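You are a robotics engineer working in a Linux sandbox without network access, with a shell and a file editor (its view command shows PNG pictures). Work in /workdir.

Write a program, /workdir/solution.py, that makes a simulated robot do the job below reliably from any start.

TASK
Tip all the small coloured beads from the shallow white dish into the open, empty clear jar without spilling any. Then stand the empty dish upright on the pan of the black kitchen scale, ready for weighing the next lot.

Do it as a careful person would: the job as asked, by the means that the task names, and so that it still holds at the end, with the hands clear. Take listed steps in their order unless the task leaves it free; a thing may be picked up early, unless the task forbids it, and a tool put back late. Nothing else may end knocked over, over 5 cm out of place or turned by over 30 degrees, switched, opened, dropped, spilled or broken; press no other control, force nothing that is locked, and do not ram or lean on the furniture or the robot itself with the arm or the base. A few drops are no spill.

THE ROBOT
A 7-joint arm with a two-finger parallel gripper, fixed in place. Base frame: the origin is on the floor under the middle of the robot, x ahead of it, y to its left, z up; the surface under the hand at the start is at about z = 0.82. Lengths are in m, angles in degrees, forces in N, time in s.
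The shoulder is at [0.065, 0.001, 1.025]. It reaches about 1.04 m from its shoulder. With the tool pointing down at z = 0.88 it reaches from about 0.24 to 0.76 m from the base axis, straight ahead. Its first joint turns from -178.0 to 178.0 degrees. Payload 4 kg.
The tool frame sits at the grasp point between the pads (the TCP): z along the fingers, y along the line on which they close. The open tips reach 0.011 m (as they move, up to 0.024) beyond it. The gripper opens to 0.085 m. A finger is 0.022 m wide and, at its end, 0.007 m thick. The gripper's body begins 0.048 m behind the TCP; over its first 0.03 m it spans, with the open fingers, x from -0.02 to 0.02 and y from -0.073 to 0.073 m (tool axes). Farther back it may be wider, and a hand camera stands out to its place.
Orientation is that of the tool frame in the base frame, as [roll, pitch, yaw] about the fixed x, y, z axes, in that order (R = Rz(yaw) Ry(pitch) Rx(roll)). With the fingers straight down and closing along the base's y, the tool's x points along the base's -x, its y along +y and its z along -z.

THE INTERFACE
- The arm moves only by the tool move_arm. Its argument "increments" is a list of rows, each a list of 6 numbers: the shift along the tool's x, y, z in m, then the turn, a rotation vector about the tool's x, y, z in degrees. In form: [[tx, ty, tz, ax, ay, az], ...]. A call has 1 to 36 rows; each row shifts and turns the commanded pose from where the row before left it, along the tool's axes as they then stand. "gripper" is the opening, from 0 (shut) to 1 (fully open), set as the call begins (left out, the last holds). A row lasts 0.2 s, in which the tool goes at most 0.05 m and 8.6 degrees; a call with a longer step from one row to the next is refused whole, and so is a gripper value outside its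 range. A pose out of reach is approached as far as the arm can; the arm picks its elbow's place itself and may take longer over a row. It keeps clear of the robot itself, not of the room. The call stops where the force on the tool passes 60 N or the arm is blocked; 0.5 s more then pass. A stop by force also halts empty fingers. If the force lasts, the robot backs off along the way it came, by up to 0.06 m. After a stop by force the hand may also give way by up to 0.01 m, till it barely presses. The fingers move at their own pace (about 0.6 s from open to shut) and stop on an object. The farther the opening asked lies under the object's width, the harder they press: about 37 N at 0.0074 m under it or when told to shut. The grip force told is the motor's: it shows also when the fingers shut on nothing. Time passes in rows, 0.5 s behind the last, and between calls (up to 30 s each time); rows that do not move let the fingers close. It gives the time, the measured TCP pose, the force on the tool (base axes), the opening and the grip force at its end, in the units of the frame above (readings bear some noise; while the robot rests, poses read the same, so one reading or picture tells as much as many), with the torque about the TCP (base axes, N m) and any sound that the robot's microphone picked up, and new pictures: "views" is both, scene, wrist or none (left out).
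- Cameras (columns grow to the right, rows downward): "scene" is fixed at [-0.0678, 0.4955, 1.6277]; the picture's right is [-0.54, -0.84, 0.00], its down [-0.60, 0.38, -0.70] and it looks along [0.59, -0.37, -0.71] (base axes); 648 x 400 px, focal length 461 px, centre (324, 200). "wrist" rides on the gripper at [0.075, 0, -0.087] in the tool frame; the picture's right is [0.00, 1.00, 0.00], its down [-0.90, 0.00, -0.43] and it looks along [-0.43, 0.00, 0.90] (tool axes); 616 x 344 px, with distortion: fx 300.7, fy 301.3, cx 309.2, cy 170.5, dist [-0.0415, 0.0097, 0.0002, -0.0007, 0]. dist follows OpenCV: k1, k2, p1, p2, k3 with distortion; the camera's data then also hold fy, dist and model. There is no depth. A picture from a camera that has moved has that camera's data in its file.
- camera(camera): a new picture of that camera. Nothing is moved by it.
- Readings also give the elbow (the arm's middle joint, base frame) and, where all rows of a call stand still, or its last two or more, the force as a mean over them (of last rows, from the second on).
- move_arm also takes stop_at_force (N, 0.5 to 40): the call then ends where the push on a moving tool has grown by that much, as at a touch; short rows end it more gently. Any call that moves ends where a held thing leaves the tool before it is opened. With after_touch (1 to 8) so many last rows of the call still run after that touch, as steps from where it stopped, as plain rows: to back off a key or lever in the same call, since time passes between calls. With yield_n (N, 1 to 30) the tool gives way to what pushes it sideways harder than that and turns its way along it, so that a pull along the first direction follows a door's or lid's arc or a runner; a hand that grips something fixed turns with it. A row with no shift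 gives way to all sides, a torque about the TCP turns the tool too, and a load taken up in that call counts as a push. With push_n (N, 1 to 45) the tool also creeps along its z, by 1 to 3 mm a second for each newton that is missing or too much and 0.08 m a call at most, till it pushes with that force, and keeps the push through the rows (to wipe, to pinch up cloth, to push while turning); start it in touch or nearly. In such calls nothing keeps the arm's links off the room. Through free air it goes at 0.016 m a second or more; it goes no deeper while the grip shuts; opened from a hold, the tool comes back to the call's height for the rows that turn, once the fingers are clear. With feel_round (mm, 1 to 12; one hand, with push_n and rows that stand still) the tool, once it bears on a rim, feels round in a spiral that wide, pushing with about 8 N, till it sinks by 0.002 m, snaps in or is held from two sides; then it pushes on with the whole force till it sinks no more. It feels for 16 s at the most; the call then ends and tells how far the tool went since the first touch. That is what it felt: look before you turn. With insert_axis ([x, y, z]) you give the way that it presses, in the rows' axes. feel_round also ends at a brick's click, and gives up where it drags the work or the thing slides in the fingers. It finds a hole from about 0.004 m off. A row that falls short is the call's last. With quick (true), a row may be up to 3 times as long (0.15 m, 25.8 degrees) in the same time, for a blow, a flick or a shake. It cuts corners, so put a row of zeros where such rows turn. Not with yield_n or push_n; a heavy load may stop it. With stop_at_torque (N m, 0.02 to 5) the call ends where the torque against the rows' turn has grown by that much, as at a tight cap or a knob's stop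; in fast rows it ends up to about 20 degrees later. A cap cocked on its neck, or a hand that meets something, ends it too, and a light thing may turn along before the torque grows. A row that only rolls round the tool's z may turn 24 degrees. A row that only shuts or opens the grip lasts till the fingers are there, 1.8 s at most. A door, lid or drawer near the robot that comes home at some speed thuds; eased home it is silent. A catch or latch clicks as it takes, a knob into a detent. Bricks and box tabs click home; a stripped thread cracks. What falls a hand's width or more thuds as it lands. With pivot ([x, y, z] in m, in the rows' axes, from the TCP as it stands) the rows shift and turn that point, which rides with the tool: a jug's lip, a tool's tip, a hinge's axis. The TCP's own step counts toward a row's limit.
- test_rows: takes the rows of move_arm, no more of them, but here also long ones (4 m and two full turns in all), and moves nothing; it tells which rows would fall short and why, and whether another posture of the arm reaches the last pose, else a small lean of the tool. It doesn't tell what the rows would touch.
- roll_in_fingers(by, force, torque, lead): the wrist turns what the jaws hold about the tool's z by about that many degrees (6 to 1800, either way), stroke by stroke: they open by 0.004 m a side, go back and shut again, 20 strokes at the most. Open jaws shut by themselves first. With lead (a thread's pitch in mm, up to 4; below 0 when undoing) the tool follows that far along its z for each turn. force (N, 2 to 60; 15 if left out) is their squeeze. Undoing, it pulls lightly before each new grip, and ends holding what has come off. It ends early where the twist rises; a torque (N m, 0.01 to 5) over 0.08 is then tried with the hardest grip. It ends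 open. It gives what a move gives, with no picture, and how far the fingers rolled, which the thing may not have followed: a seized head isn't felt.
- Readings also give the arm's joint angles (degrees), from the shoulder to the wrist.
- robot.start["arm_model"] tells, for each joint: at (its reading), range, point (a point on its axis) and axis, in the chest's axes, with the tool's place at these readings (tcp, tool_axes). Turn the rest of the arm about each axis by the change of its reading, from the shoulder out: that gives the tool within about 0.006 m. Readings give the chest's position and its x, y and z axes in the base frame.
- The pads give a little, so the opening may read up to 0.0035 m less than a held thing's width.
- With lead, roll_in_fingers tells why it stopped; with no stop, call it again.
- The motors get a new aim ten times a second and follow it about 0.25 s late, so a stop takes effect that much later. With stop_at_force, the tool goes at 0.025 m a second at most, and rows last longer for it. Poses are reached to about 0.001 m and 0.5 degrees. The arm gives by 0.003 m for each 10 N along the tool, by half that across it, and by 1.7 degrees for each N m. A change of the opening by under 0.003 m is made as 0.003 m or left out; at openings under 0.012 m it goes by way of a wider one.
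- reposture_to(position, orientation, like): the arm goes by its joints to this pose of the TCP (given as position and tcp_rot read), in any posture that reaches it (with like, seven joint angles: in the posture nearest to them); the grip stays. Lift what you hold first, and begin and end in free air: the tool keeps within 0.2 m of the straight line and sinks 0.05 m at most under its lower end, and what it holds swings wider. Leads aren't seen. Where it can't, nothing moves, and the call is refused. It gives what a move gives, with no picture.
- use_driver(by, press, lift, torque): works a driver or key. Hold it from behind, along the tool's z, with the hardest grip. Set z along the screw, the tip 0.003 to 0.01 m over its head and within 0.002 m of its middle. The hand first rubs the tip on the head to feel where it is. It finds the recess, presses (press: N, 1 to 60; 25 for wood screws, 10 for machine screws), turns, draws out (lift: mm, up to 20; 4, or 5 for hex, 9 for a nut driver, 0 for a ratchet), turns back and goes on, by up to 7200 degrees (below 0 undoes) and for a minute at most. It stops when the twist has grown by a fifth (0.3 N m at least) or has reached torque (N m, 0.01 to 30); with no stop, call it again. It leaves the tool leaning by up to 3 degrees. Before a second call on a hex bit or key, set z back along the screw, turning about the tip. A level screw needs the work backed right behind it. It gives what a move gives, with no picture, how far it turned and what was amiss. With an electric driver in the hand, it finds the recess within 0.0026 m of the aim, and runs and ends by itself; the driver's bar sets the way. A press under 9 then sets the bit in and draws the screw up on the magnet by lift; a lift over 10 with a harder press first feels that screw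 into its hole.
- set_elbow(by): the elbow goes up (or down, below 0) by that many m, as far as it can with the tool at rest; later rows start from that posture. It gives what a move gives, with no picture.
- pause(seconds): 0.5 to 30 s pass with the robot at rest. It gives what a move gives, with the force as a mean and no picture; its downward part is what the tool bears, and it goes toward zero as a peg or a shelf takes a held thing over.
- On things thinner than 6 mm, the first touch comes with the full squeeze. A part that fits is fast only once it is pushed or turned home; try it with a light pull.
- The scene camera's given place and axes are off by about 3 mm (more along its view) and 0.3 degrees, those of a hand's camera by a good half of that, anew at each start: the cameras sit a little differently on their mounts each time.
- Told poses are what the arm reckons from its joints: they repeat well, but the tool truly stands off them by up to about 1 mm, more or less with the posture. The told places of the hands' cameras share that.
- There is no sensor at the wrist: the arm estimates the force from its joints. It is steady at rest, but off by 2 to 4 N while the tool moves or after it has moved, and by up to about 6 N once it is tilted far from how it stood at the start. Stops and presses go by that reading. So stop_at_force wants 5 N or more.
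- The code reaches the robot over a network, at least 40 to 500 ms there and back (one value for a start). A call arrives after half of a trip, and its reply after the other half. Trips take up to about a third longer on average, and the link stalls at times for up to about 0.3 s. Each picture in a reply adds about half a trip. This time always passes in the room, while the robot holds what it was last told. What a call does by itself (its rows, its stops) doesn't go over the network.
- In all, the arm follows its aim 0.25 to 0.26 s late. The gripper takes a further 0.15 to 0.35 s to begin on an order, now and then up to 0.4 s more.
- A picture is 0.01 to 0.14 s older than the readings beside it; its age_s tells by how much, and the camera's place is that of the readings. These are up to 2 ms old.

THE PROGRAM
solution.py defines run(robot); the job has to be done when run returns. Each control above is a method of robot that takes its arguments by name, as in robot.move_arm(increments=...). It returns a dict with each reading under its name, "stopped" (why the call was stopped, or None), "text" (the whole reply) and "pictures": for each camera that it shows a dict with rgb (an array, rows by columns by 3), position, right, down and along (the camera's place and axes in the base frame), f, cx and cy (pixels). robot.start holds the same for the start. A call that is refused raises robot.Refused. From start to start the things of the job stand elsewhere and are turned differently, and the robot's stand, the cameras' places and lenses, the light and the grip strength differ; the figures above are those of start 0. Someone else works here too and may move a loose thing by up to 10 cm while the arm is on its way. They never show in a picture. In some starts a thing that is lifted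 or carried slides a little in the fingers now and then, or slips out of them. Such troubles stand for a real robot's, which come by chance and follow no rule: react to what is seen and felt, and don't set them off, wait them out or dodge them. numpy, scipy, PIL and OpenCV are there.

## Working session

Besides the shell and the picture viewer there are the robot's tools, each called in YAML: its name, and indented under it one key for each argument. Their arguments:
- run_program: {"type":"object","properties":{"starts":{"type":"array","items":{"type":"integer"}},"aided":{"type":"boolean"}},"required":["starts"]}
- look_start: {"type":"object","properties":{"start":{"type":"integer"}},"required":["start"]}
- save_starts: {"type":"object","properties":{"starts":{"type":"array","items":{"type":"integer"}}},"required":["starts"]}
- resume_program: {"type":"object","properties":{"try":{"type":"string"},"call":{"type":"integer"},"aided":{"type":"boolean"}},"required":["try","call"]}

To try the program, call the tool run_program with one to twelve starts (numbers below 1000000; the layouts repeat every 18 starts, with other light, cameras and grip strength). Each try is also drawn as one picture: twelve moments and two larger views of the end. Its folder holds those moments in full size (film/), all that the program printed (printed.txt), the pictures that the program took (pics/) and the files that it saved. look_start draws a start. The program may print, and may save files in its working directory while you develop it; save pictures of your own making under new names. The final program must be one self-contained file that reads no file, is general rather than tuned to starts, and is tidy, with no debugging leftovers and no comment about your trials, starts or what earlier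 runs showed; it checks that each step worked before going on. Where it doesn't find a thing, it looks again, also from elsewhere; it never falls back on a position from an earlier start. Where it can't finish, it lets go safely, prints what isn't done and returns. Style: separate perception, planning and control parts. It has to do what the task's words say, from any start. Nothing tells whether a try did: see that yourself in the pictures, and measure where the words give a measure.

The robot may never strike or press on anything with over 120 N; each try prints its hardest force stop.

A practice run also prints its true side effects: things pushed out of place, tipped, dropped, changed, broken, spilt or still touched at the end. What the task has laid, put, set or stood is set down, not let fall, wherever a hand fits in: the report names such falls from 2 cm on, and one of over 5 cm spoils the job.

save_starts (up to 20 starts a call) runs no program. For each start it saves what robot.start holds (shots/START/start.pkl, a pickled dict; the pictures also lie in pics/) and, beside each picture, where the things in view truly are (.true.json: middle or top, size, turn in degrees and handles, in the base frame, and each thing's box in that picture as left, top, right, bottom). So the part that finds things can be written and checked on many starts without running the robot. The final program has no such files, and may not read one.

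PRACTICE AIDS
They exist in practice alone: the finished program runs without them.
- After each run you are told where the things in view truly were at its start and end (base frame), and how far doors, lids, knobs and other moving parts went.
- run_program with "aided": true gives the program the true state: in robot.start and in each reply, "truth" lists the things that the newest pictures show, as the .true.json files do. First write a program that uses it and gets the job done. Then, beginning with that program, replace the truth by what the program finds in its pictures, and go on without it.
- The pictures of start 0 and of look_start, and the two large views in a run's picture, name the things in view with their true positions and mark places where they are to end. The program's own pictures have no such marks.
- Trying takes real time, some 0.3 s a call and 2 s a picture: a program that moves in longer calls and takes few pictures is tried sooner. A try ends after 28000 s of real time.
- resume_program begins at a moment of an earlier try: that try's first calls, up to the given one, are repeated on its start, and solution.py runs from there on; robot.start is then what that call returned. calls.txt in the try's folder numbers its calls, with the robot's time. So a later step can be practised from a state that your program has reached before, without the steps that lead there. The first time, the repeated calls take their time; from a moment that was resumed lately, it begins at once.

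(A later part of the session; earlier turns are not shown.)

View /workdir/m.png

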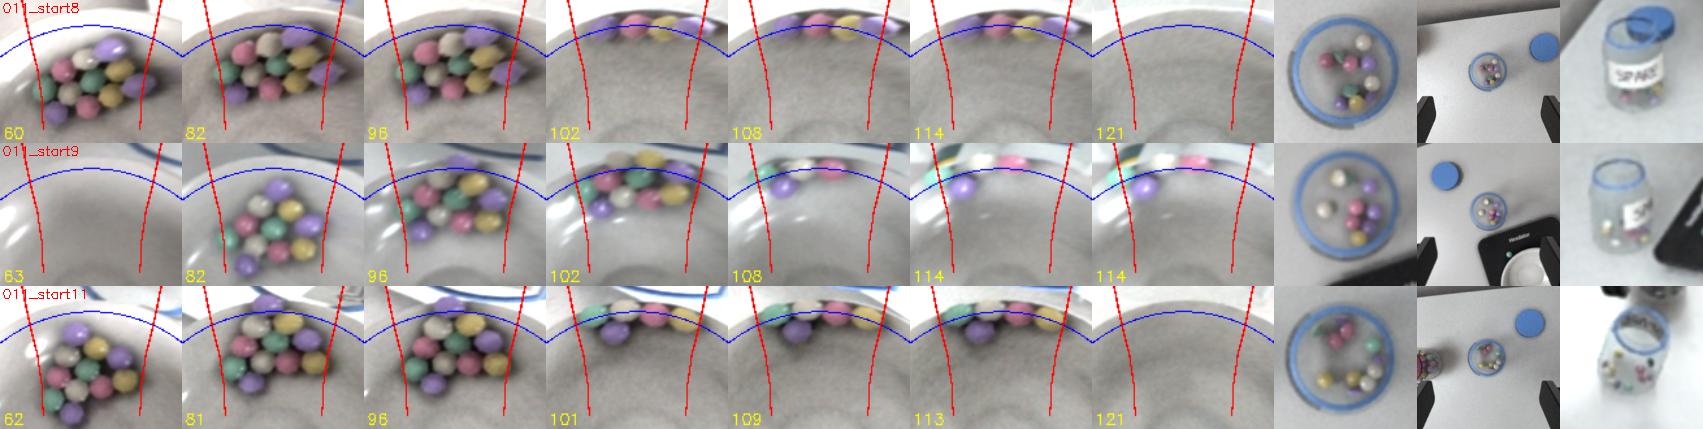

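```bash
cd /workdir && ls && wc -l src/*.py && cat src/a_head.py src/b_arm.py
```

```text
crops.py
dev
dump.py
m.png
m1.png
m_scene0.png
m_scene1.png
m_wrist0.png
m_wrist1.png
mont.py
pics
runs
sheet.py
shots
solution.py
src
start0
  139 src/a_head.py
   62 src/b_arm.py
  360 src/c_see.py
  249 src/d_plan.py
   91 src/e_control.py
  289 src/f_job.py
   78 src/z_log.py
 1268 total
"""Tip the beads from the dish into the open jar, then stand the dish on the scale.

The dish is pinched by its wall, tipped about its lip over the jar's mouth and
set down on the pan.  Parts: geometry, perception, planning, control, the job.
Lengths are in m and angles in degrees; poses are 4 x 4 matrices.
"""
from contextlib import suppress
from dataclasses import dataclass, field, replace

import cv2
import numpy as np
from scipy import ndimage
from scipy.optimize import least_squares
from scipy.spatial.transform import Rotation

# Sizes of the things. Heights count from the surface they stand on.
TABLE_Z = 0.82
DISH_RADIUS, DISH_HEIGHT = 0.0593, 0.040
DISH_PROFILE = ((0.0593, 0.0), (0.053, 0.020), (0.046, 0.031), (0.030, 0.040))  # radius, depth
WALL_LEAN = 21.5                     # of the dish's wall, from the dish's axis
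BEAD_RADIUS = 0.0055
JAR_RADIUS, JAR_HEIGHT = 0.032, 0.098
RING_RADIUS, RING_HEIGHT = 0.0253, 0.082   # the blue ring round the open jar's neck
LID_RADIUS, SHUT_JAR_HEIGHT = 0.027, 0.101
BOTTLE_RADIUS, BOTTLE_HEIGHT = 0.07, 0.27
SCALE_HALF, SCALE_HEIGHT = (0.110, 0.085), 0.018
PAN_OFFSET = 0.018                   # from the scale's middle, away from its display

# The robot. Its stand bears two posts: place (x, y), radius, height over the table.
MAX_OPENING, LINK_RADIUS = 0.085, 0.056
ROBOT_COLUMN, ROBOT_MAST = ((0.06, 0.0), 0.08, 0.28), ((-0.05, 0.17), 0.035, 1.0)

# How the fingers sit on the dish's wall: the depth of the pads' lowest corner under the rim, their slant
# within the wall (it keeps the wrist up in the pour), their lean and twist across it, their shift outward.
GRIP_SLANT = 40.0
SEAT = np.array([0.020, GRIP_SLANT, WALL_LEAN, 0.0, 0.0])
SEAT_SPREAD = np.array([0.006, 10.0, 3.0, 3.0, 0.001])     # how far the true seat may lie from this one
SLIDE_SPREAD = np.array([0.003, 5.0, 2.0, 2.0, 0.0007])    # and how much one slide may change it

UP = np.array([0.0, 0.0, 1.0])


class Trouble(Exception):
    """A step of the job did not work."""


# ============================================================== geometry

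def pose(rotation=np.eye(3), position=(0.0, 0.0, 0.0)):
    """Pose(s) from rotation matrices and positions; leading axes broadcast."""
    rotation, position = np.asarray(rotation, float), np.asarray(position, float)
    out = np.zeros(np.broadcast_shapes(rotation.shape[:-2], position.shape[:-1]) + (4, 4))
    out[..., :3, :3], out[..., :3, 3], out[..., 3, 3] = rotation, position, 1.0
    return out


def shifted(frame, by):
    return pose(position=by) @ frame


def carried(frame, points):
    """Points given in a frame (or in each of several), in the frame's parent."""
    return np.asarray(points) @ np.swapaxes(frame[..., :3, :3], -1, -2) + frame[..., None, :3, 3]


def unit(vector):
    return vector / np.linalg.norm(vector, axis=-1, keepdims=True)


def wrapped(angle):
    return (angle + 180.0) % 360.0 - 180.0


def level(heading):
    """The horizontal unit vector(s) of that heading."""
    a = np.radians(heading)
    return np.stack([np.cos(a), np.sin(a), np.zeros_like(a)], -1)


def heading_of(vector):
    return np.degrees(np.arctan2(vector[..., 1], vector[..., 0]))


def at_height(xy, height):
    return np.array([xy[0], xy[1], TABLE_Z + height])


def spokes(count):
    return level(np.arange(count) * 360.0 / count)


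def gap_between(a, b):
    """Distance and angle between two poses."""
    cosine = (np.einsum('...ij,...ij', a[..., :3, :3], b[..., :3, :3]) - 1) / 2
    return (np.linalg.norm(a[..., :3, 3] - b[..., :3, 3], axis=-1),
            np.degrees(np.arccos(np.clip(cosine, -1, 1))))


def blend(a, b, part):
    """The pose(s) that lie that part of the straight way from a to b."""
    a, b = np.broadcast_arrays(a, b)
    turn = Rotation.from_matrix(np.swapaxes(a[..., :3, :3], -1, -2) @ b[..., :3, :3]).as_rotvec()
    return pose(a[..., :3, :3] @ Rotation.from_rotvec(turn * part).as_matrix(),
                a[..., :3, 3] + part * (b[..., :3, 3] - a[..., :3, 3]))


def dish_frame(centre, heading, tilt=0.0):
    """The dish's frame: origin in the middle of the rim, x toward the pouring lip, z its axis."""
    heading, tilt = np.broadcast_arrays(np.asarray(heading, float), np.asarray(tilt, float))
    angles = np.stack([heading, tilt], -1).reshape(-1, 2)
    turn = Rotation.from_euler('ZY', angles, degrees=True).as_matrix()
    return pose(turn.reshape(heading.shape + (3, 3)), centre)


def dish_outline(count=16):
    """Points on the dish's outside, in its frame."""
    return np.concatenate([spokes(count) * radius - UP * depth for radius, depth in DISH_PROFILE])


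def wall_grip(side, seat=SEAT):
    """The grip (the tool's pose in the dish's frame) on the wall at the dish's x axis.

    The fingers slant clockwise for side 1 and the other way for side -1.
    """
    depth, slant, lean, twist, shift = np.moveaxis(seat, -1, 0)[..., None]
    slant, lean = np.radians(slant), np.radians(lean)
    out, ahead = level(side * twist[..., 0]), level(side * (twist[..., 0] - 90))
    down_wall = -out * np.sin(lean) - UP * np.cos(lean)
    z = down_wall * np.cos(slant) + ahead * np.sin(slant)
    x = ahead * np.cos(slant) - down_wall * np.sin(slant)
    corner = 0.024 * np.cos(slant) + 0.011 * np.sin(slant)
    position = level(0.0) * (DISH_RADIUS - 0.0025 + shift) + down_wall * (depth - corner) - 0.006 * ahead
    return pose(np.stack([x, np.cross(z, x), z], -1), position)


def side_of(grip):
    return np.sign(np.cross(grip[:3, 0], grip[:3, 3])[2])



class ArmModel:
    """Kinematics and rough shape of the arm, for many postures at once."""

    # Balls round the hand: x, y, z in the tool frame and radius.
    FINGERS = np.array([[0, 0, 0.008, 0.020], [0, 0.022, -0.022, 0.022], [0, -0.022, -0.022, 0.022]])
    HAND = np.array([[0, 0.040, -0.058, 0.032], [0, -0.040, -0.058, 0.032], [0, 0, -0.085, 0.045],
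                     [0, 0, -0.125, 0.048], [-0.045, 0, -0.105, 0.032], [0.080, 0, -0.097, 0.026],
                     [0.052, 0.025, -0.152, 0.030], [0.052, -0.025, -0.152, 0.030],
                     [0, 0, -0.170, 0.050], [0, 0, -0.215, 0.050], [0, 0, -0.260, 0.054], [0, 0, -0.310, 0.066]])

    def __init__(self, start):
        model, chest = start['arm_model'], pose(np.transpose(start['chest axes']), start['chest position'])
        self.zero, self.limits = np.array(model['at']), np.array(model['range'])
        self.points = carried(chest, model['point'])
        self.axes = unit(np.array(model['axis']) @ chest[:3, :3].T)
        tool = chest @ pose(np.transpose(model['tool_axes']), model['tcp'])
        self.tool = pose(Rotation.from_matrix(tool[:3, :3]).as_matrix(), tool[:3, 3])
        self.twists = np.zeros((7, 4, 4))
        for twist, axis, point in zip(self.twists, self.axes, self.points):
            twist[:3, :3], twist[:3, 3] = np.cross(np.eye(3), axis), np.cross(point, axis)

    def forward(self, joints):
        """Tool poses, and a point on and the axis of each joint, for rows of joint angles."""
        angles = np.radians(joints - self.zero)[..., None, None]
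        links = np.eye(4) + np.sin(angles) * self.twists + (1 - np.cos(angles)) * (self.twists @ self.twists)
        for k in range(1, 7):
            links[:, k] = links[:, k - 1] @ links[:, k]
        points = np.einsum('nkij,kj->nki', links[..., :3, :3], self.points) + links[..., :3, 3]
        return links[:, 6] @ self.tool, points, np.einsum('nkij,kj->nki', links[..., :3, :3], self.axes)

    def track(self, joints, target):
        """Joint angles for the target poses as the arm picks them: near, and away from the joints' ends."""
        lever, (low, high) = 0.3, self.limits.T
        for swerve in (6.0, 0.0):
            tool, points, axes = self.forward(joints)
            spin = np.cross(tool[:, :3, :3], target[..., :3, :3], axis=-2).sum(-1) / 2
            error = np.concatenate([target[..., :3, 3] - tool[:, :3, 3], lever * spin], -1)
            jacobian = np.concatenate([np.cross(axes, tool[:, None, :3, 3] - points), lever * axes], -1)
            inverse = jacobian @ np.linalg.inv(np.swapaxes(jacobian, 1, 2) @ jacobian + 0.015 ** 2 * np.eye(6))
            joints = joints + np.degrees(np.einsum('nij,nj->ni', inverse, error))
            wish = 5 * (np.clip(joints, low + 15, high - 15) - joints)
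            free = wish - np.einsum('nij,nkj,nk->ni', inverse, jacobian, wish)
            free *= np.minimum(1, swerve / (np.linalg.norm(free, axis=1, keepdims=True) + 1e-9))
            joints = np.clip(joints + free, low, high)
        return joints

    def balls(self, joints):
        """Centres and radii of balls that cover the fingers (first), hand, wrist and forearm."""
        tool, points, axes = self.forward(joints)
        hand = np.vstack([self.FINGERS, self.HAND])
        elbow, wrist = points[:, 3], points[:, 5]
        housing = [wrist + side * 0.022 * axes[:, 5] for side in (-1, 1)]
        forearm = [wrist + part * (elbow - wrist) for part in np.linspace(0.2, 1, 5)]
        centres = np.concatenate([carried(tool, hand[:, :3]), np.stack(housing + forearm, 1)], 1)
        return centres, np.r_[hand[:, 3], [0.052] * 2, [LINK_RADIUS] * 4, 0.075]


    def upper_arm(self, joints):
        """Points along the upper arm's axis."""
        points = self.forward(joints)[1]
        return points[:, 1:2] + np.linspace(0.2, 1, 9)[:, None] * (points[:, 3:4] - points[:, 1:2])
```

```bash
cd /workdir && cat src/c_see.py
```

```text
# ============================================================ perception

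class View:
    """A picture, balanced so that the table is about white, with its camera."""

    def __init__(self, picture):
        rgb = cv2.GaussianBlur(picture['rgb'].astype(np.float32), (0, 0), 0.7)
        grey = rgb.mean(2)
        low, high = np.percentile(grey, [70, 95])
        self.rgb = rgb / np.median(rgb[(grey >= low) & (grey <= high)], axis=0)
        self.grey = self.rgb.mean(2)
        self.clear = np.ones(grey.shape, np.float32)
        self.origin = np.array(picture['position'], float)
        self.axes = Rotation.from_matrix([picture['right'], picture['down'], picture['along']]).as_matrix()
        self.focal = np.array([picture['f'], picture.get('fy', picture['f'])])
        self.middle = np.array([picture['cx'], picture['cy']]) - 0.5
        self.dist = np.array(picture.get('dist', np.zeros(5)), float)

    def project(self, points):
        """Pixels of base-frame points; points behind the camera land far outside."""
        local = (np.asarray(points) - self.origin) @ self.axes.T
        flat = np.clip(local[..., :2] / np.maximum(local[..., 2:], 1e-4), -2.5, 2.5)
        x, y = flat[..., 0], flat[..., 1]
        k1, k2, p1, p2, k3 = self.dist
        r2 = x * x + y * y
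        gain = 1 + r2 * (k1 + r2 * (k2 + r2 * k3))
        bent = np.stack([x * gain + 2 * p1 * x * y + p2 * (r2 + 2 * x * x),
                         y * gain + p1 * (r2 + 2 * y * y) + 2 * p2 * x * y], -1)
        return bent * self.focal + self.middle

    def steepness(self, point):
        """The angle under the horizon at which the camera sees a point."""
        return np.degrees(np.arcsin(unit(self.origin - point)[2]))

    @staticmethod
    def read(image, pixels):
        """The image's values at the pixels; zero outside."""
        return ndimage.map_coordinates(image, [pixels[..., 1], pixels[..., 0]], order=1)

    def shows(self, pixels):
        return self.read(self.clear, pixels) > 0.99

    def hull(self, points):
        """Mask of the convex shape that the points span."""
        mask = np.zeros(self.grey.shape, np.uint8)
        cv2.fillConvexPoly(mask, cv2.convexHull(np.round(self.project(points)).astype(np.int32)), 1)
        return mask > 0

    def hide(self, points):
        self.clear[self.hull(points)] = 0

    def hide_ball(self, centre, radius):
        self.hide(centre + radius * spokes(12) @ self.axes)

    def hide_fingers(self, tool, opening):
        tip = 0.025 - 0.013 * (opening / MAX_OPENING) ** 2
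        for side in (-1, 1):
            for half, corners in ((0.012, [(-0.001, 0), (0.009, 0), (-0.001, -0.045), (0.012, -0.045)]),
                                  (0.014, [(0.005, -0.014), (0.015, -0.020), (0.020, -0.050), (0.005, -0.050)]),
                                  (0.018, [(0.003, -0.040), (0.022, -0.038), (0.050, -0.085), (0.003, -0.085)])):
                self.hide(carried(tool, [[x, side * (opening / 2 + y), tip + z]
                                         for x in (-half, half) for y, z in corners]))

    def tint(self, weights):
        """A colour difference (weights of red, green, blue), freed of the brightness."""
        return self.rgb @ np.float32(weights) / (self.grey + 0.15)

    def blueness(self):
        """Positive for the ring's blue alone: zero for grey, teal and violet."""
        return 2.4 * np.maximum(np.minimum(self.tint((0, -1, 1)), self.tint((-1, 1, 0))), 0)

    def colourfulness(self):
        smooth = cv2.GaussianBlur(self.rgb, (0, 0), 0.8)
        return np.ptp(smooth, axis=2) / (self.grey + 0.15)


class Raster:
    """A square of points in a horizontal plane; rows go with x, columns with y."""

    def __init__(self, centre, half, step, height):
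        self.step = step
        ticks = np.arange(-round(half / step), round(half / step) + 1) * step
        x, y = np.meshgrid(centre[0] + ticks, centre[1] + ticks, indexing='ij')
        self.points = np.stack([x, y, np.full_like(x, TABLE_Z + height)], -1)
        self.reachable = (np.hypot(x, y) > 0.28) & (np.hypot(x, y) < 1.0)

    def sample(self, view, image):
        """The image as it lies on the plane, and where the view shows it."""
        pixels = view.project(self.points)
        return view.read(image, pixels), view.shows(pixels)

    def moved(self, array, by):
        """The array's values at that offset from each point."""
        i, j = np.round(np.asarray(by[:2]) / self.step)
        return cv2.warpAffine(np.asarray(array, np.float32), np.float32([[1, 0, -j], [0, 1, -i]]),
                              array.shape[::-1], flags=cv2.INTER_NEAREST)

    def best(self, score):
        """Place (x, y) and value of the highest score."""
        index = np.unravel_index(np.argmax(np.where(self.reachable, score, -np.inf)), score.shape)
        return self.points[index][:2], float(score[index])


def tangents_and_normals(pixels):
    """Unit vectors along a closed curve in a picture, and outward from it."""
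    along = unit(np.roll(pixels, -1, 0) - np.roll(pixels, 1, 0))
    normals = along[:, ::-1] * [1, -1]
    return along, normals * np.sign(np.sum(normals * (pixels - pixels.mean(0))))


def trace_circle(view, centre, radius, reach, response):
    """Looks across a circle's picture for the peak of a response.

    Gives the spokes for which it found one, the peaks' pixels, the picture's
    outward normals there and the peaks' heights.
    """
    out = spokes(90)
    pixels = view.project(centre + out * radius)
    along, normals = tangents_and_normals(pixels)
    offsets = np.arange(-reach - 2, reach + 2.01, 0.25)
    across = pixels[:, None] + offsets[:, None] * normals[:, None]
    values = response(across, normals, along)
    peak = np.argmax(values[:, 8:-8], 1) + 8
    rows = np.arange(len(out))
    seen = view.shows(across).all(1)
    return out[seen], across[rows, peak][seen], normals[seen], values[rows, peak][seen]


def edge_response(view):
    """Response to a step in brightness, either way."""
    image = np.log(view.grey + 0.1)

    def response(across, normals, along):
        profile = np.mean([view.read(image, across + k * along[:, None]) for k in (-2, -1, 0, 1, 2)], 0)
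        return np.abs(ndimage.gaussian_filter1d(profile, 2.5, axis=1, order=1, mode='nearest')) * 4
    return response


def band_response(view, width):
    """Response to the middle of a blue band about that many pixels wide."""
    image = np.minimum(view.blueness(), 0.5)

    def response(across, normals, along):
        def blue(offset):
            profile = view.read(image, across + offset * normals[:, None])
            return ndimage.gaussian_filter1d(profile, 1.3 * width, axis=1, mode='nearest')
        return blue(0) - np.maximum(blue(-1.5 * width), blue(1.5 * width))
    return response


def fit_circle(view, centre, radius, spread, response, floor, reaches):
    """Fits a level circle to the picture. The spread tells how far its x, y, z and radius may be off.

    Gives its middle and the part of the whole circle that the picture bears out.
    """
    start = values = np.r_[centre, radius]
    for reach in reaches:
        out, pixels, normals, strength = trace_circle(view, values[:3], values[3], reach, response)
        weight = np.sqrt(np.clip(strength / floor - 1, 0, 1))
        if np.count_nonzero(weight) < 12:
            return values[:3], 0.0

        def misses(trial):
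            return np.sum((view.project(trial[:3] + out * trial[3]) - pixels) * normals, 1)

        values = least_squares(lambda trial: np.r_[weight * misses(trial), (trial - start) / spread],
                               values, loss='soft_l1', f_scale=0.7, x_scale=spread).x
    return values[:3], np.count_nonzero((weight > 0) & (np.abs(misses(values)) < 1.5)) / 90


def find_jar(view, near, half):
    """The open jar (x, y, and how much higher it seems than it should), by the blue ring round its neck, or None."""
    raster = Raster(near, half + 0.04, 0.0015, RING_HEIGHT)
    blue, shown = raster.sample(view, view.blueness())
    score, cover = np.zeros((2, *blue.shape), np.float32)
    for out in spokes(32):
        inside, on, outside = (raster.moved(blue, out * (RING_RADIUS + d)) for d in (-0.009, 0, 0.009))
        beside = np.maximum(inside, outside)
        counts = raster.moved(shown, out * RING_RADIUS) * (beside < 0.25) / 32
        score += counts * np.clip((on - beside) / 0.15, 0, 1)
        cover += counts
    centre, value = raster.best(score / np.maximum(cover, 0.6))
    if value < 0.55:
        return None
    width = 0.004 * view.focal[0] / np.linalg.norm(at_height(centre, RING_HEIGHT) - view.origin) + 0.5
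    centre, support = fit_circle(view, at_height(centre, RING_HEIGHT), RING_RADIUS, (0.01, 0.01, 0.003, 0.00001),
                                 band_response(view, width), 0.05, (4, 3))
    return centre - at_height((0, 0), RING_HEIGHT) if support > 0.3 else None


def find_dish(view, near, half, height=DISH_HEIGHT):
    """The upright dish (x, y), by its round rim at that height, or None."""
    raster = Raster(near, half + 0.07, 0.002, height)
    grey, shown = raster.sample(view, np.log(view.grey + 0.1))
    shown = ndimage.binary_erosion(shown, iterations=3)
    crisp = grey - ndimage.gaussian_filter(grey, 2.0)   # shadows have soft edges
    slope = [ndimage.gaussian_filter(crisp, 0.8, order=order) * shown for order in ((1, 0), (0, 1))]
    score, cover = np.zeros((2, *grey.shape), np.float32)
    for out in spokes(48):
        radial = np.abs(out[0] * slope[0] + out[1] * slope[1])
        round_about = np.abs(out[0] * slope[1] - out[1] * slope[0])
        edge = np.clip((radial - 2 * round_about) / 0.008, -0.5, 1) + 0.5 * np.minimum(radial, 0.3)
        score += raster.moved(edge, out * (DISH_RADIUS - 0.0005)) / 48
        cover += raster.moved(shown, out * (DISH_RADIUS - 0.0005)) / 48
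    centre, value = raster.best(score / np.maximum(cover, 0.75))
    if value < 0.62:
        return None
    centre, support = fit_circle(view, at_height(centre, height), DISH_RADIUS, (0.01, 0.01, 0.00001, 0.0005),
                                 edge_response(view), 0.008, (4, 3, 2))
    return centre[:2] if support > 0.35 else None


def find_seat(view, tool, side, last):
    """How the held dish sits between the pads, by its outline, or None if it is not seen there.

    Many seats are tried. The best lies on crisp edges, near the planned seat and, if it can, at the last one.
    """
    def outline(seat):
        dish = tool @ np.linalg.inv(wall_grip(side, seat))
        return view.project(carried(dish, spokes(120) * (DISH_RADIUS + 0.0004) + 0.001 * UP))

    random, seat, image = np.random.default_rng(0), last, np.log(view.grey + 0.1)
    offsets = np.arange(-40, 40.1, 0.5)
    for width in (1.0, 0.3):
        pixels = outline(seat)
        along, normals = tangents_and_normals(pixels)
        across = pixels[:, None] + offsets[:, None] * normals[:, None]
        profile = np.mean([view.read(image, across + k * along[:, None]) for k in range(-3, 4)], 0)
        sharp, soft = (ndimage.gaussian_filter1d(profile, sigma, order=1, mode='nearest') for sigma in (1.6, 6))
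        edge = np.abs(ndimage.gaussian_filter1d(sharp - soft, 0.7, axis=0, mode='wrap'))
        shown = ndimage.minimum_filter1d(view.shows(across), 13)
        used = shown[:, np.abs(offsets) < 10].any(1)
        evidence = (np.minimum(np.log1p((edge / (2 * np.median(edge[shown]) + 1e-9)) ** 2), 5) * shown)[used]
        slopes = np.sum((outline(seat + 0.1 * np.diag(SLIDE_SPREAD)) - pixels) * normals, 2)[:, used] / 0.1
        mean, spread = np.zeros(5), width * np.eye(5)
        for count in (30000, 4000, 4000, 2000):
            steps = np.vstack([np.zeros(5), mean + random.standard_normal((count, 5)) @ spread])
            cells = np.clip(np.round((steps @ slopes - offsets[0]) / 0.5).astype(int), 0, len(offsets) - 1)
            fit, seats = evidence[np.arange(len(evidence)), cells], seat + steps * SLIDE_SPREAD
            merit = (fit.sum(1) - 5 * np.sum(((seats - SEAT) / SEAT_SPREAD) ** 2, 1)
                     - 8 * np.log1p(2 * np.sum(((seats - last) / SLIDE_SPREAD) ** 2, 1)))
            best = np.argsort(-merit)[:40]
            mean, spread = steps[best[0]], 0.7 * np.linalg.cholesky(np.cov(steps[best].T) + 1e-4 * np.eye(5)).T
        seat = seats[best[0]]
    return seat if fit[best[0]].mean() > 1.5 else None


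def regripped(grip, seat):
    """The grip for that seat, with the dish's frame turned as little as may be."""
    before, now = np.linalg.inv(grip), np.linalg.inv(wall_grip(side_of(grip), seat))
    swing = Rotation.align_vectors([now[:3, 2]], [before[:3, 2]])[0].as_matrix()
    return np.linalg.inv(pose(swing @ before[:3, :3], now[:3, 3]))


def beads_in(view, dish):
    """Whether the picture shows any bead inside the dish, given the dish's frame."""
    inside = view.hull(carried(dish, spokes(48) * (DISH_RADIUS - 0.001))) & (view.clear > 0)
    size = np.pi * (BEAD_RADIUS * view.focal[0] / np.linalg.norm(dish[:3, 3] - view.origin)) ** 2
    patches, count = ndimage.label(ndimage.binary_opening((view.colourfulness() > 0.16) & inside, iterations=2))
    return count > 0 and np.bincount(patches.ravel())[1:].max() > 0.25 * size


def find_heap(view, dish):
    """The heading of the long axis of the heap of beads in the standing dish, or None."""
    raster = Raster(dish, 0.04, 0.001, dish[2] - TABLE_Z - 0.028)
    colour, shown = raster.sample(view, view.colourfulness())
    points = raster.points[..., :2][(colour > 0.16) & shown] - dish[:2]
    points = points[np.linalg.norm(points, axis=1) < 0.04]
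    if len(points) < 200:
        return None
    points -= points.mean(0)
    axis = np.linalg.eigh(np.cov(points.T))[1][:, 1]
    return heading_of(axis * np.sign(np.sum((points @ axis) ** 3)))


def scale_template(heading, step):
    """Weights for darkness about the pan's middle: the scale's top is dark, its display and surroundings are not."""
    ticks = np.arange(-round(0.18 / step), round(0.18 / step) + 1) * step
    x, y = np.meshgrid(ticks, ticks, indexing='ij')
    c, s, _ = level(heading)
    along, across, corner = c * x + s * y + PAN_OFFSET, c * y - s * x, 0.02
    over = np.stack([np.abs(along) - SCALE_HALF[0] + corner, np.abs(across) - SCALE_HALF[1] + corner])
    outside = np.linalg.norm(np.maximum(over, 0), axis=0) + np.minimum(over.max(0), 0) - corner
    weights = np.where(outside < 0, 1.0, -1.0) * np.minimum(np.abs(outside) / step, 1) * (outside < 0.03)
    weights[(np.abs(along + 0.083) < 0.012) & (np.abs(across) < 0.028)] = -3
    return np.float32(weights / np.abs(weights).sum())


def find_scale(view, near, half):
    """The middle (x, y) of the scale's pan, or None. Of places that fit a part view alike, the near one wins."""
    dark = np.where(view.tint((1, 0, -1)) > 0.18, -1, np.clip((0.42 - view.grey) / 0.08, -1, 1))
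    centre, headings = near, np.arange(0, 360, 10)
    for step, reach in ((0.005, half), (0.002, 0.015)):
        raster = Raster(centre, reach + 0.18, step, SCALE_HEIGHT)
        evidence, shown = np.float32(raster.sample(view, dark))
        pull = 0.06 * np.exp(-np.sum((raster.points[..., :2] - near) ** 2, -1) / 0.02 ** 2)

        def fit(heading):
            weights = scale_template(heading, step)
            score, cover = (cv2.filter2D(image, -1, kernel, borderType=cv2.BORDER_CONSTANT)
                            for image, kernel in ((evidence * shown, weights), (shown, np.abs(weights))))
            return *raster.best(score / np.maximum(cover, 0.35) + pull + 0.1 * cover), heading

        centre, value, heading = max(map(fit, headings), key=lambda found: found[1])
        headings = heading + np.arange(-6, 6.1, 1.5)
    return centre if value > 0.8 else None


def find_shut_jar(view, near, half):
    """The shut jar (x, y), by its pink lid, or None."""
    raster = Raster(near, half, 0.003, SHUT_JAR_HEIGHT - 0.004)
    pink, shown = raster.sample(view, np.minimum(view.tint((1, -1, 0)) - 0.45, view.tint((0, -1, 1)) - 0.1))
    evidence = np.float32(np.where(pink > 0, 1, -0.5) * shown)
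    size = 2 * round(LID_RADIUS / raster.step) + 1
    disc = np.float32(cv2.getStructuringElement(cv2.MORPH_ELLIPSE, (size, size)))
    centre, value = raster.best(cv2.GaussianBlur(cv2.filter2D(evidence, -1, disc / disc.sum()), (0, 0), 1))
    return centre if value > 0.25 else None


def find_bottle(views, near, half):
    """The spray bottle (x, y), as the upright line through its teal label and neck, or None."""
    score = 0
    for view in views:
        teal = (view.tint((-1, 1, 0)) > 0.35) & (np.abs(view.tint((0, 1, -1))) < 0.22)
        teal = cv2.morphologyEx(np.float32(teal), cv2.MORPH_OPEN, np.ones((2, 2)))
        for height in (0.04, 0.06, 0.08, 0.10, 0.12, 0.20, 0.22, 0.24):
            raster = Raster(near, half, 0.004, height)
            there, shown = raster.sample(view, teal)
            score = score + np.minimum(ndimage.uniform_filter(there * shown, 12) / 0.15, 1)
    centre, value = raster.best(ndimage.gaussian_filter(score, 2))
    return centre if value > 2 else None


def find_table_edges(views, things):
    """The table's back edge and right end, along which the walls run: (outward normal, offset)."""
    middle = np.mean(things, 0)
    raster = Raster(middle, 0.7, 0.004, 0.0)
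    slopes = []
    for view in views:
        grey, shown = raster.sample(view, np.log(view.grey + 0.1))
        shown = ndimage.binary_erosion(shown & (ndimage.maximum_filter(grey, 7) > np.log(0.7)), iterations=3)
        slope = np.stack([ndimage.gaussian_filter(grey, 1.2, order=order) for order in ((1, 0), (0, 1))], -1)
        keep = shown & (np.linalg.norm(slope, axis=-1) > 0.008)
        slopes.append((raster.points[keep][:, :2], unit(slope[keep])))
    points, brighter = (np.concatenate(part) for part in zip(*slopes))

    def strongest(heading):
        normal = level(heading)[:2]
        beyond = max(np.dot(things, normal)) + 0.02
        offsets = points[brighter @ normal < -0.96] @ normal
        votes, edges = np.histogram(offsets, beyond + np.arange(0, 0.5, 0.004))
        votes = ndimage.uniform_filter1d(votes.astype(float), 3)
        first = int(np.argmax(votes >= 0.7 * votes.max()))
        offset = edges[first] + 0.004 if votes.max() > 25 else beyond + 0.12
        return votes.max(), heading, (normal, offset)

    _, heading, back = max((strongest(h) for h in heading_of(middle) + np.arange(-60, 61)), key=lambda e: e[0])
    return [back, strongest(heading - 90)[2]]
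```

```bash
cd /workdir && cat src/d_plan.py src/e_control.py
```

```text
# ============================================================== planning
#
# A stance is the held dish's x, y, z, heading and tilt. A leg is a function
# from 0..1 to a tool pose. Both may stand for many candidates at once.

BEARINGS = (95.0, 115.0, 135.0)   # of the fingers, round the rim from the pouring lip
CARRY_HEIGHT = 0.185    # of the rim's middle over the table
CARRY_TILT = 45.0       # the hand is about upright, so that it can turn any way
READY_TILT = 62.0       # the beads have gathered at the wall but cannot leave
FULL_TILT = 150.0
WANT = 0.0
LIP_SETBACK = 0.010     # of the lip from the jar's axis; the beads fall a little ahead of it
LIP_HEIGHTS = ((READY_TILT, 73.0, 85.0), (0.030, 0.010, 0.001))   # over the jar, by tilt
HEADROOM = 0.038        # of the hand over the table, for the flat things that lie there
CAMERA_IN_TOOL = pose(Rotation.from_euler('YZ', (-25.5, 90), degrees=True).as_matrix(), (0.075, 0, -0.087))


@dataclass
class Room:
    """Where the things (x, y) and the walls were last seen."""
    dish: np.ndarray = None
    heap: float = None      # heading of the long axis of the beads' heap
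    jar: np.ndarray = None
    pan: np.ndarray = None
    shut_jar: np.ndarray = None
    bottle: np.ndarray = None
    walls: list = field(default_factory=list)

    def rim_height(self, spot):
        """Of the dish when it stands there, on the table or on the scale."""
        on_scale = self.pan is not None and np.linalg.norm(spot - self.pan) < 0.10
        return DISH_HEIGHT + SCALE_HEIGHT * on_scale

    def standing(self, spot, heading):
        return stance(at_height(spot, self.rim_height(spot)), heading)

    def crosswise(self, heading):
        """A cost for pouring that way. Along its long axis the heap reaches the lip as a narrow stream."""
        return 0.0 if self.heap is None else 6 * np.sin(np.radians(heading - self.heap - WANT) / 2) ** 2

    def clearance(self, points, radii=0.0, with_jar=True):
        """Least distance of each row of balls from the walls, the tall things and the robot's stand."""
        posts = [(self.shut_jar, JAR_RADIUS, SHUT_JAR_HEIGHT), (self.bottle, BOTTLE_RADIUS, BOTTLE_HEIGHT),
                 (self.jar if with_jar else None, JAR_RADIUS, JAR_HEIGHT), ROBOT_COLUMN, ROBOT_MAST]
        gaps = [offset - points[..., :2] @ normal for normal, offset in self.walls]
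        gaps += [gap_to_post(points, *post) for post in posts if post[0] is not None]
        return (np.min(gaps, 0) - radii).min(-1)


def gap_to_post(points, centre, radius, height):
    beside = np.linalg.norm(points[..., :2] - centre[:2], axis=-1) - radius
    return np.hypot(np.maximum(beside, 0), np.maximum(points[..., 2] - TABLE_Z - height, 0))


def bearing_of(grip):
    return side_of(grip) * heading_of(grip[:3, 3] + 0.01 * grip[:3, 2])


def with_lip(grip, bearing):
    """The same hold, with the dish's frame turned so that its lip lies that far ahead of the fingers."""
    return dish_frame((0, 0, 0), side_of(grip) * (bearing - bearing_of(grip))) @ grip


def backed_off(tool, distance):
    """The tool drawn straight up the wall that it pinches."""
    slant = np.radians(GRIP_SLANT)
    return tool @ pose(position=distance * np.array([np.sin(slant), 0, -np.cos(slant)]))


def stance(centre, heading, tilt=0.0):
    centre = np.asarray(centre)
    return np.stack(np.broadcast_arrays(centre[..., 0], centre[..., 1], centre[..., 2], heading, tilt), -1)


def stance_of(tool, grip):
    dish = tool @ np.linalg.inv(grip)
    heading = heading_of(dish[..., :3, 1]) - 90
    tilt = np.degrees(np.arctan2(np.sum(dish[..., :3, 2] * level(heading), -1), dish[..., 2, 2]))
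    return stance(dish[..., :3, 3], heading, tilt)


def holding(where, grip):
    return dish_frame(where[..., :3], where[..., 3], where[..., 4]) @ grip


def waiting_stance(spot, heading):
    """The dish carried toward a spot, as far as the upright hand reaches with ease."""
    return stance(at_height(spot * min(1, 0.55 / np.linalg.norm(spot)), CARRY_HEIGHT), heading, CARRY_TILT)


def pouring_stance(jar, heading, tilt, grip, lift=0.0):
    """The dish tipped with its lip close over the jar's mouth, or as high as the hand needs."""
    lip = at_height(jar, jar[2] + JAR_HEIGHT + lift + np.interp(tilt, *LIP_HEIGHTS)) - LIP_SETBACK * level(heading)
    where = stance(lip - DISH_RADIUS * dish_frame((0, 0, 0), heading, tilt)[..., :3, 0], heading, tilt)
    lowest = (carried(holding(where, grip), ArmModel.HAND[:, :3])[..., 2] - ArmModel.HAND[:, 3]).min(-1)
    where[..., 2] += np.maximum(TABLE_Z + HEADROOM + 0.003 - lowest, 0)
    return where


def straight(a, b):
    return lambda part: blend(a, b, part)


def backward(leg):
    return lambda part: leg(1 - part)


def carrying(a, b, grip):
    return lambda part: holding(a + part * (b - a), grip)


def tipping(jar, heading, tilt_a, tilt_b, grip, lift=0.0):
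    return lambda part: holding(pouring_stance(jar, heading, tilt_a + part * (tilt_b - tilt_a), grip, lift), grip)


def approach_legs(grasp):
    """From high over the dish down to the grasp."""
    near = backed_off(grasp, 0.05)
    return straight(shifted(near, 0.10 * UP), near), straight(near, grasp)


def legs_to_jar(start, jar, heading, grip):
    """Tilt the dish where it is, and turn it on the way to the jar."""
    tilted = stance(start[..., :3], start[..., 3], CARRY_TILT)
    return carrying(start, tilted, grip), carrying(tilted, waiting_stance(jar, heading), grip)


def final_approach(jar, heading, grip, lift=0.0):
    return carrying(waiting_stance(jar, heading), pouring_stance(jar, heading, READY_TILT, grip, lift), grip)


class Trial:
    """Plays legs through on the arm's model for many candidates, and rates them."""

    def __init__(self, model, room, joints, count):
        self.model, self.room = model, room
        self.joints = np.tile(joints, (count, 1))
        self.margin = np.full(count, np.inf)      # to the joints' ends
        self.clearance = np.full(count, np.inf)   # to walls and things
        self.headroom = np.full(count, np.inf)    # over the table
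        self.miss = np.zeros(count)
        self.travel = np.zeros(count)
        self.poses = []

    def play(self, leg, steps, grip=None, at_jar=False):
        fingers, (low, high) = len(self.model.FINGERS), self.model.limits.T
        for step in range(1, steps + 1):
            target = np.broadcast_to(leg(step / steps), (len(self.joints), 4, 4))
            joints = self.model.track(self.joints, target)
            self.travel += np.abs(joints - self.joints).max(1)
            self.joints = joints
            self.margin = np.minimum(self.margin, np.minimum(joints - low, high - joints).min(1))
            distance, angle = gap_between(self.model.forward(joints)[0], target)
            self.miss = np.maximum(self.miss, distance + 0.003 * angle)
            centres, radii = self.model.balls(joints)
            upper_arm = gap_to_post(self.model.upper_arm(joints), *ROBOT_MAST).min(1) - LINK_RADIUS
            self.clearance = np.min([self.clearance, self.room.clearance(centres, radii), upper_arm], 0)
            self.headroom = np.minimum(self.headroom, (centres[..., 2] - radii - TABLE_Z)[:, fingers:].min(1))
            if grip is not None:
                dish = carried(target @ np.linalg.inv(grip), dish_outline())
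                self.clearance = np.minimum(self.clearance, self.room.clearance(dish, -0.015, not at_jar))
            self.poses.append(target)
        return self

    def options(self, choices, cost=0.0):
        """The workable candidates, best first."""
        merit = (np.minimum(self.margin / 20, 1) + 2 * np.minimum(self.clearance / 0.05, 1)
                 - self.travel / 800 - cost)
        works = (self.margin > 3) & (self.clearance > 0.006) & (self.headroom > HEADROOM - 0.012) & (self.miss < 0.006)
        return [Option(choices[k], merit[k], self.joints[k], [poses[k] for poses in self.poses])
                for k in np.argsort(-merit) if works[k]]


@dataclass
class Option:
    """A workable choice, with the joint angles at its end and the tool's poses on the way."""
    choice: object
    merit: float
    joints: np.ndarray
    route: list


def combinations(*choices):
    return [grid.ravel() for grid in np.meshgrid(*choices, indexing='ij')]


def looking_at(target, distance, swing, steep):
    """The tool pose that aims the hand's camera at the target, that steeply and swung about it."""
    camera = dish_frame(target, heading_of(target) + swing, steep) @ pose(
        [[0, 0, 1], [-1, 0, 0], [0, -1, 0]], (-distance, 0, 0))
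    return camera @ np.linalg.inv(CAMERA_IN_TOOL)


def plan_look(model, room, tool, joints, target, distance):
    """Tool poses from which the hand's camera sees the target from above."""
    swing, steep = combinations(np.arange(-90.0, 91.0, 30.0), (90.0, 78.0, 66.0, 54.0))
    goal = looking_at(target, distance, swing, steep)
    trial = Trial(model, room, joints, len(goal)).play(straight(tool, goal), 14)
    return trial.options(goal, (90 - steep) / 60 + np.abs(swing) / 150)


def plan_pick(model, room, tool, joints, to_pour):
    """Choices (grip, heading) for taking the dish, rated together with the pour that may follow."""
    options, heading = [], np.arange(-180.0, 180.0, 7.5)
    for grip in (wall_grip(1), wall_grip(-1)):
        standing, lifted = room.standing(room.dish, heading), stance(at_height(room.dish, CARRY_HEIGHT), heading)
        down, close_in = approach_legs(holding(standing, grip))
        trial = Trial(model, room, joints, len(heading)).play(straight(tool, down(0.0)), 16)
        trial.play(down, 2).play(close_in, 2).play(carrying(standing, lifted, grip), 3, grip)
        choices = [(grip, h) for h in heading]
        if not to_pour:
            options += trial.options(choices)
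            continue
        for bearing in BEARINGS:
            crosswise = room.crosswise(stance_of(holding(standing, grip), with_lip(grip, bearing))[:, 3])
            for option in trial.options(choices, crosswise)[:6:2]:
                sequels = plan_pour(model, replace(room, heap=None), option.route[-1], option.joints, grip, [bearing])
                if sequels:
                    option.merit += sequels[0].merit
                    options.append(option)
    return sorted(options, key=lambda option: -option.merit)


def plan_pour(model, room, tool, joints, grip, bearings=BEARINGS):
    """Choices (grip, starting stance, heading) for the pour. A dish that is tilted already keeps its lip."""
    if stance_of(tool, grip)[4] > CARRY_TILT / 2:
        bearings = [bearing_of(grip)]
    bearing, turn = combinations(bearings, np.arange(-240.0, 241.0, 10.0))
    grip = with_lip(grip, bearing)
    start = stance_of(tool, grip)
    heading = start[:, 3] + turn
    trial = Trial(model, room, joints, len(heading))
    tilt, turn = legs_to_jar(start, room.jar, heading, grip)
    trial.play(tilt, 5, grip).play(turn, 20, grip).play(final_approach(room.jar, heading, grip), 5, grip)
    trial.play(tipping(room.jar, heading, READY_TILT, FULL_TILT, grip), 16, grip, at_jar=True)
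    return trial.options(list(zip(grip, start, heading)), (135 - bearing) / 150 + room.crosswise(start[:, 3]))


def plan_set_down(model, room, joints, start, grip, spot):
    """Headings at which the held dish can be stood on a spot and the hand drawn away."""
    heading = start[3] + np.arange(-200.0, 201.0, 10.0)
    over, down = stance(at_height(spot, CARRY_HEIGHT), heading), room.standing(spot, heading)
    trial = Trial(model, room, joints, len(heading))
    trial.play(carrying(start, over, grip), 20, grip).play(carrying(over, down, grip), 3, grip)
    for leg in approach_legs(holding(down, grip))[::-1]:
        trial.play(backward(leg), 2)
    return trial.options(heading)


# =============================================================== control

# Paces: the most that the tool shifts and turns in one row.
BRISK, STEADY, GENTLE, CREEPING, POURING = (0.04, 7.0), (0.024, 5.0), (0.008, 2.0), (0.002, 1.0), (0.002, 0.5)
MAX_ROWS = 36
STILL = [0.0] * 6


def rows_through(start, poses):
    """The increments that take the tool from the start through the poses."""
    steps = np.linalg.inv(np.array([start, *poses[:-1]])) @ np.array(poses)
    return np.hstack([steps[:, :3, 3], Rotation.from_matrix(steps[:, :3, :3]).as_rotvec(degrees=True)]).tolist()


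def paced(start, legs, pace):
    """Poses along the legs, one for each row, in batches that each ease in and out."""
    marks = np.array([start] + [leg(part) for leg in legs for part in np.linspace(0, 1, 25)])
    distance, angle = gap_between(marks[:-1], marks[1:])
    effort = np.cumsum(np.r_[0, np.maximum(distance / pace[0], angle / pace[1]) + 1e-6])
    batches = int(np.ceil(effort[-1] / (MAX_ROWS - 2)))
    rows = np.arange(int(np.ceil(effort[-1] / batches)) + 2)
    ramp = np.cumsum(np.minimum(np.minimum(rows + 1, rows[::-1] + 1), 3))
    for batch in range(batches):
        index = np.interp((batch + ramp / ramp[-1]) * effort[-1] / batches, effort, np.arange(len(marks)))
        before = np.minimum(index.astype(int), len(marks) - 2)
        yield blend(marks[before], marks[before + 1], (index - before)[:, None])


class Arm:
    """Moves the tool, and keeps the robot's last readings."""

    def __init__(self, robot):
        self.robot, self.model = robot, ArmModel(robot.start)
        self.note(robot.start)

    def note(self, reply, aim=None):
        """Takes in a reply. The next rows count from halfway between the aim and the measured pose."""
        self.tool = pose(Rotation.from_euler('xyz', reply['tcp_rot'], degrees=True).as_matrix(), reply['position'])
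        self.joints, self.opening = np.array(reply['joint angles']), reply['opening']
        self.aim = self.tool if aim is None or reply['stopped'] else blend(aim, self.tool, 0.5)

    def move(self, pace, *legs, **options):
        """Follows the legs. With stop_at_force, tells whether a touch ended the move."""
        for poses in paced(self.aim, legs, pace):
            reply = self.robot.move_arm(increments=rows_through(self.aim, poses), **options)
            self.note(reply, poses[-1])
            if reply['stopped'] and 'stop_at_force' in options:
                return True
            distance, angle = gap_between(self.tool, poses[-1])
            if reply['stopped'] or distance > 0.008 or angle > 3:
                self.aim = self.tool
                raise Trouble(reply['stopped'] or 'the arm fell short of a pose')
        return False

    def go(self, pace, target, **options):
        return self.move(pace, straight(self.aim, target), **options)

    def set_opening(self, opening):
        self.note(self.robot.move_arm(increments=[STILL] * 3, gripper=opening / MAX_OPENING), self.aim)

    def take_posture(self, target, like):
        """Goes to the target in the posture nearest to those joint angles; tells whether it could."""
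        try:
            self.note(self.robot.reposture_to(
                position=target[:3, 3].tolist(), like=[float(angle) for angle in like],
                orientation=Rotation.from_matrix(target[:3, :3]).as_euler('xyz', degrees=True).tolist()))
        except self.robot.Refused:
            return False
        return True

    def first_feasible(self, options, purpose):
        """The best option whose route the robot itself finds within its reach."""
        for option in options[:6]:
            route = option.route[::-1][::1 + len(option.route) // MAX_ROWS][::-1]
            if 'would fall short' not in self.robot.test_rows(increments=rows_through(self.aim, route)):
                return option.choice
        raise Trouble(f'there is no safe way to {purpose}')

    def views(self, cameras='both'):
        """New pictures, by camera, with the robot's own parts masked."""
        reply = self.robot.move_arm(increments=[STILL], views=cameras)
        self.note(reply, self.aim)
        views = {name: View(picture) for name, picture in reply['pictures'].items()}
        views['wrist'].hide_fingers(self.tool, self.opening)
        if 'scene' in views:
            centres, radii = self.model.balls(self.joints[None])
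            for centre, radius in zip(centres[0], radii):
                views['scene'].hide_ball(centre, radius + 0.005)
        return views
```

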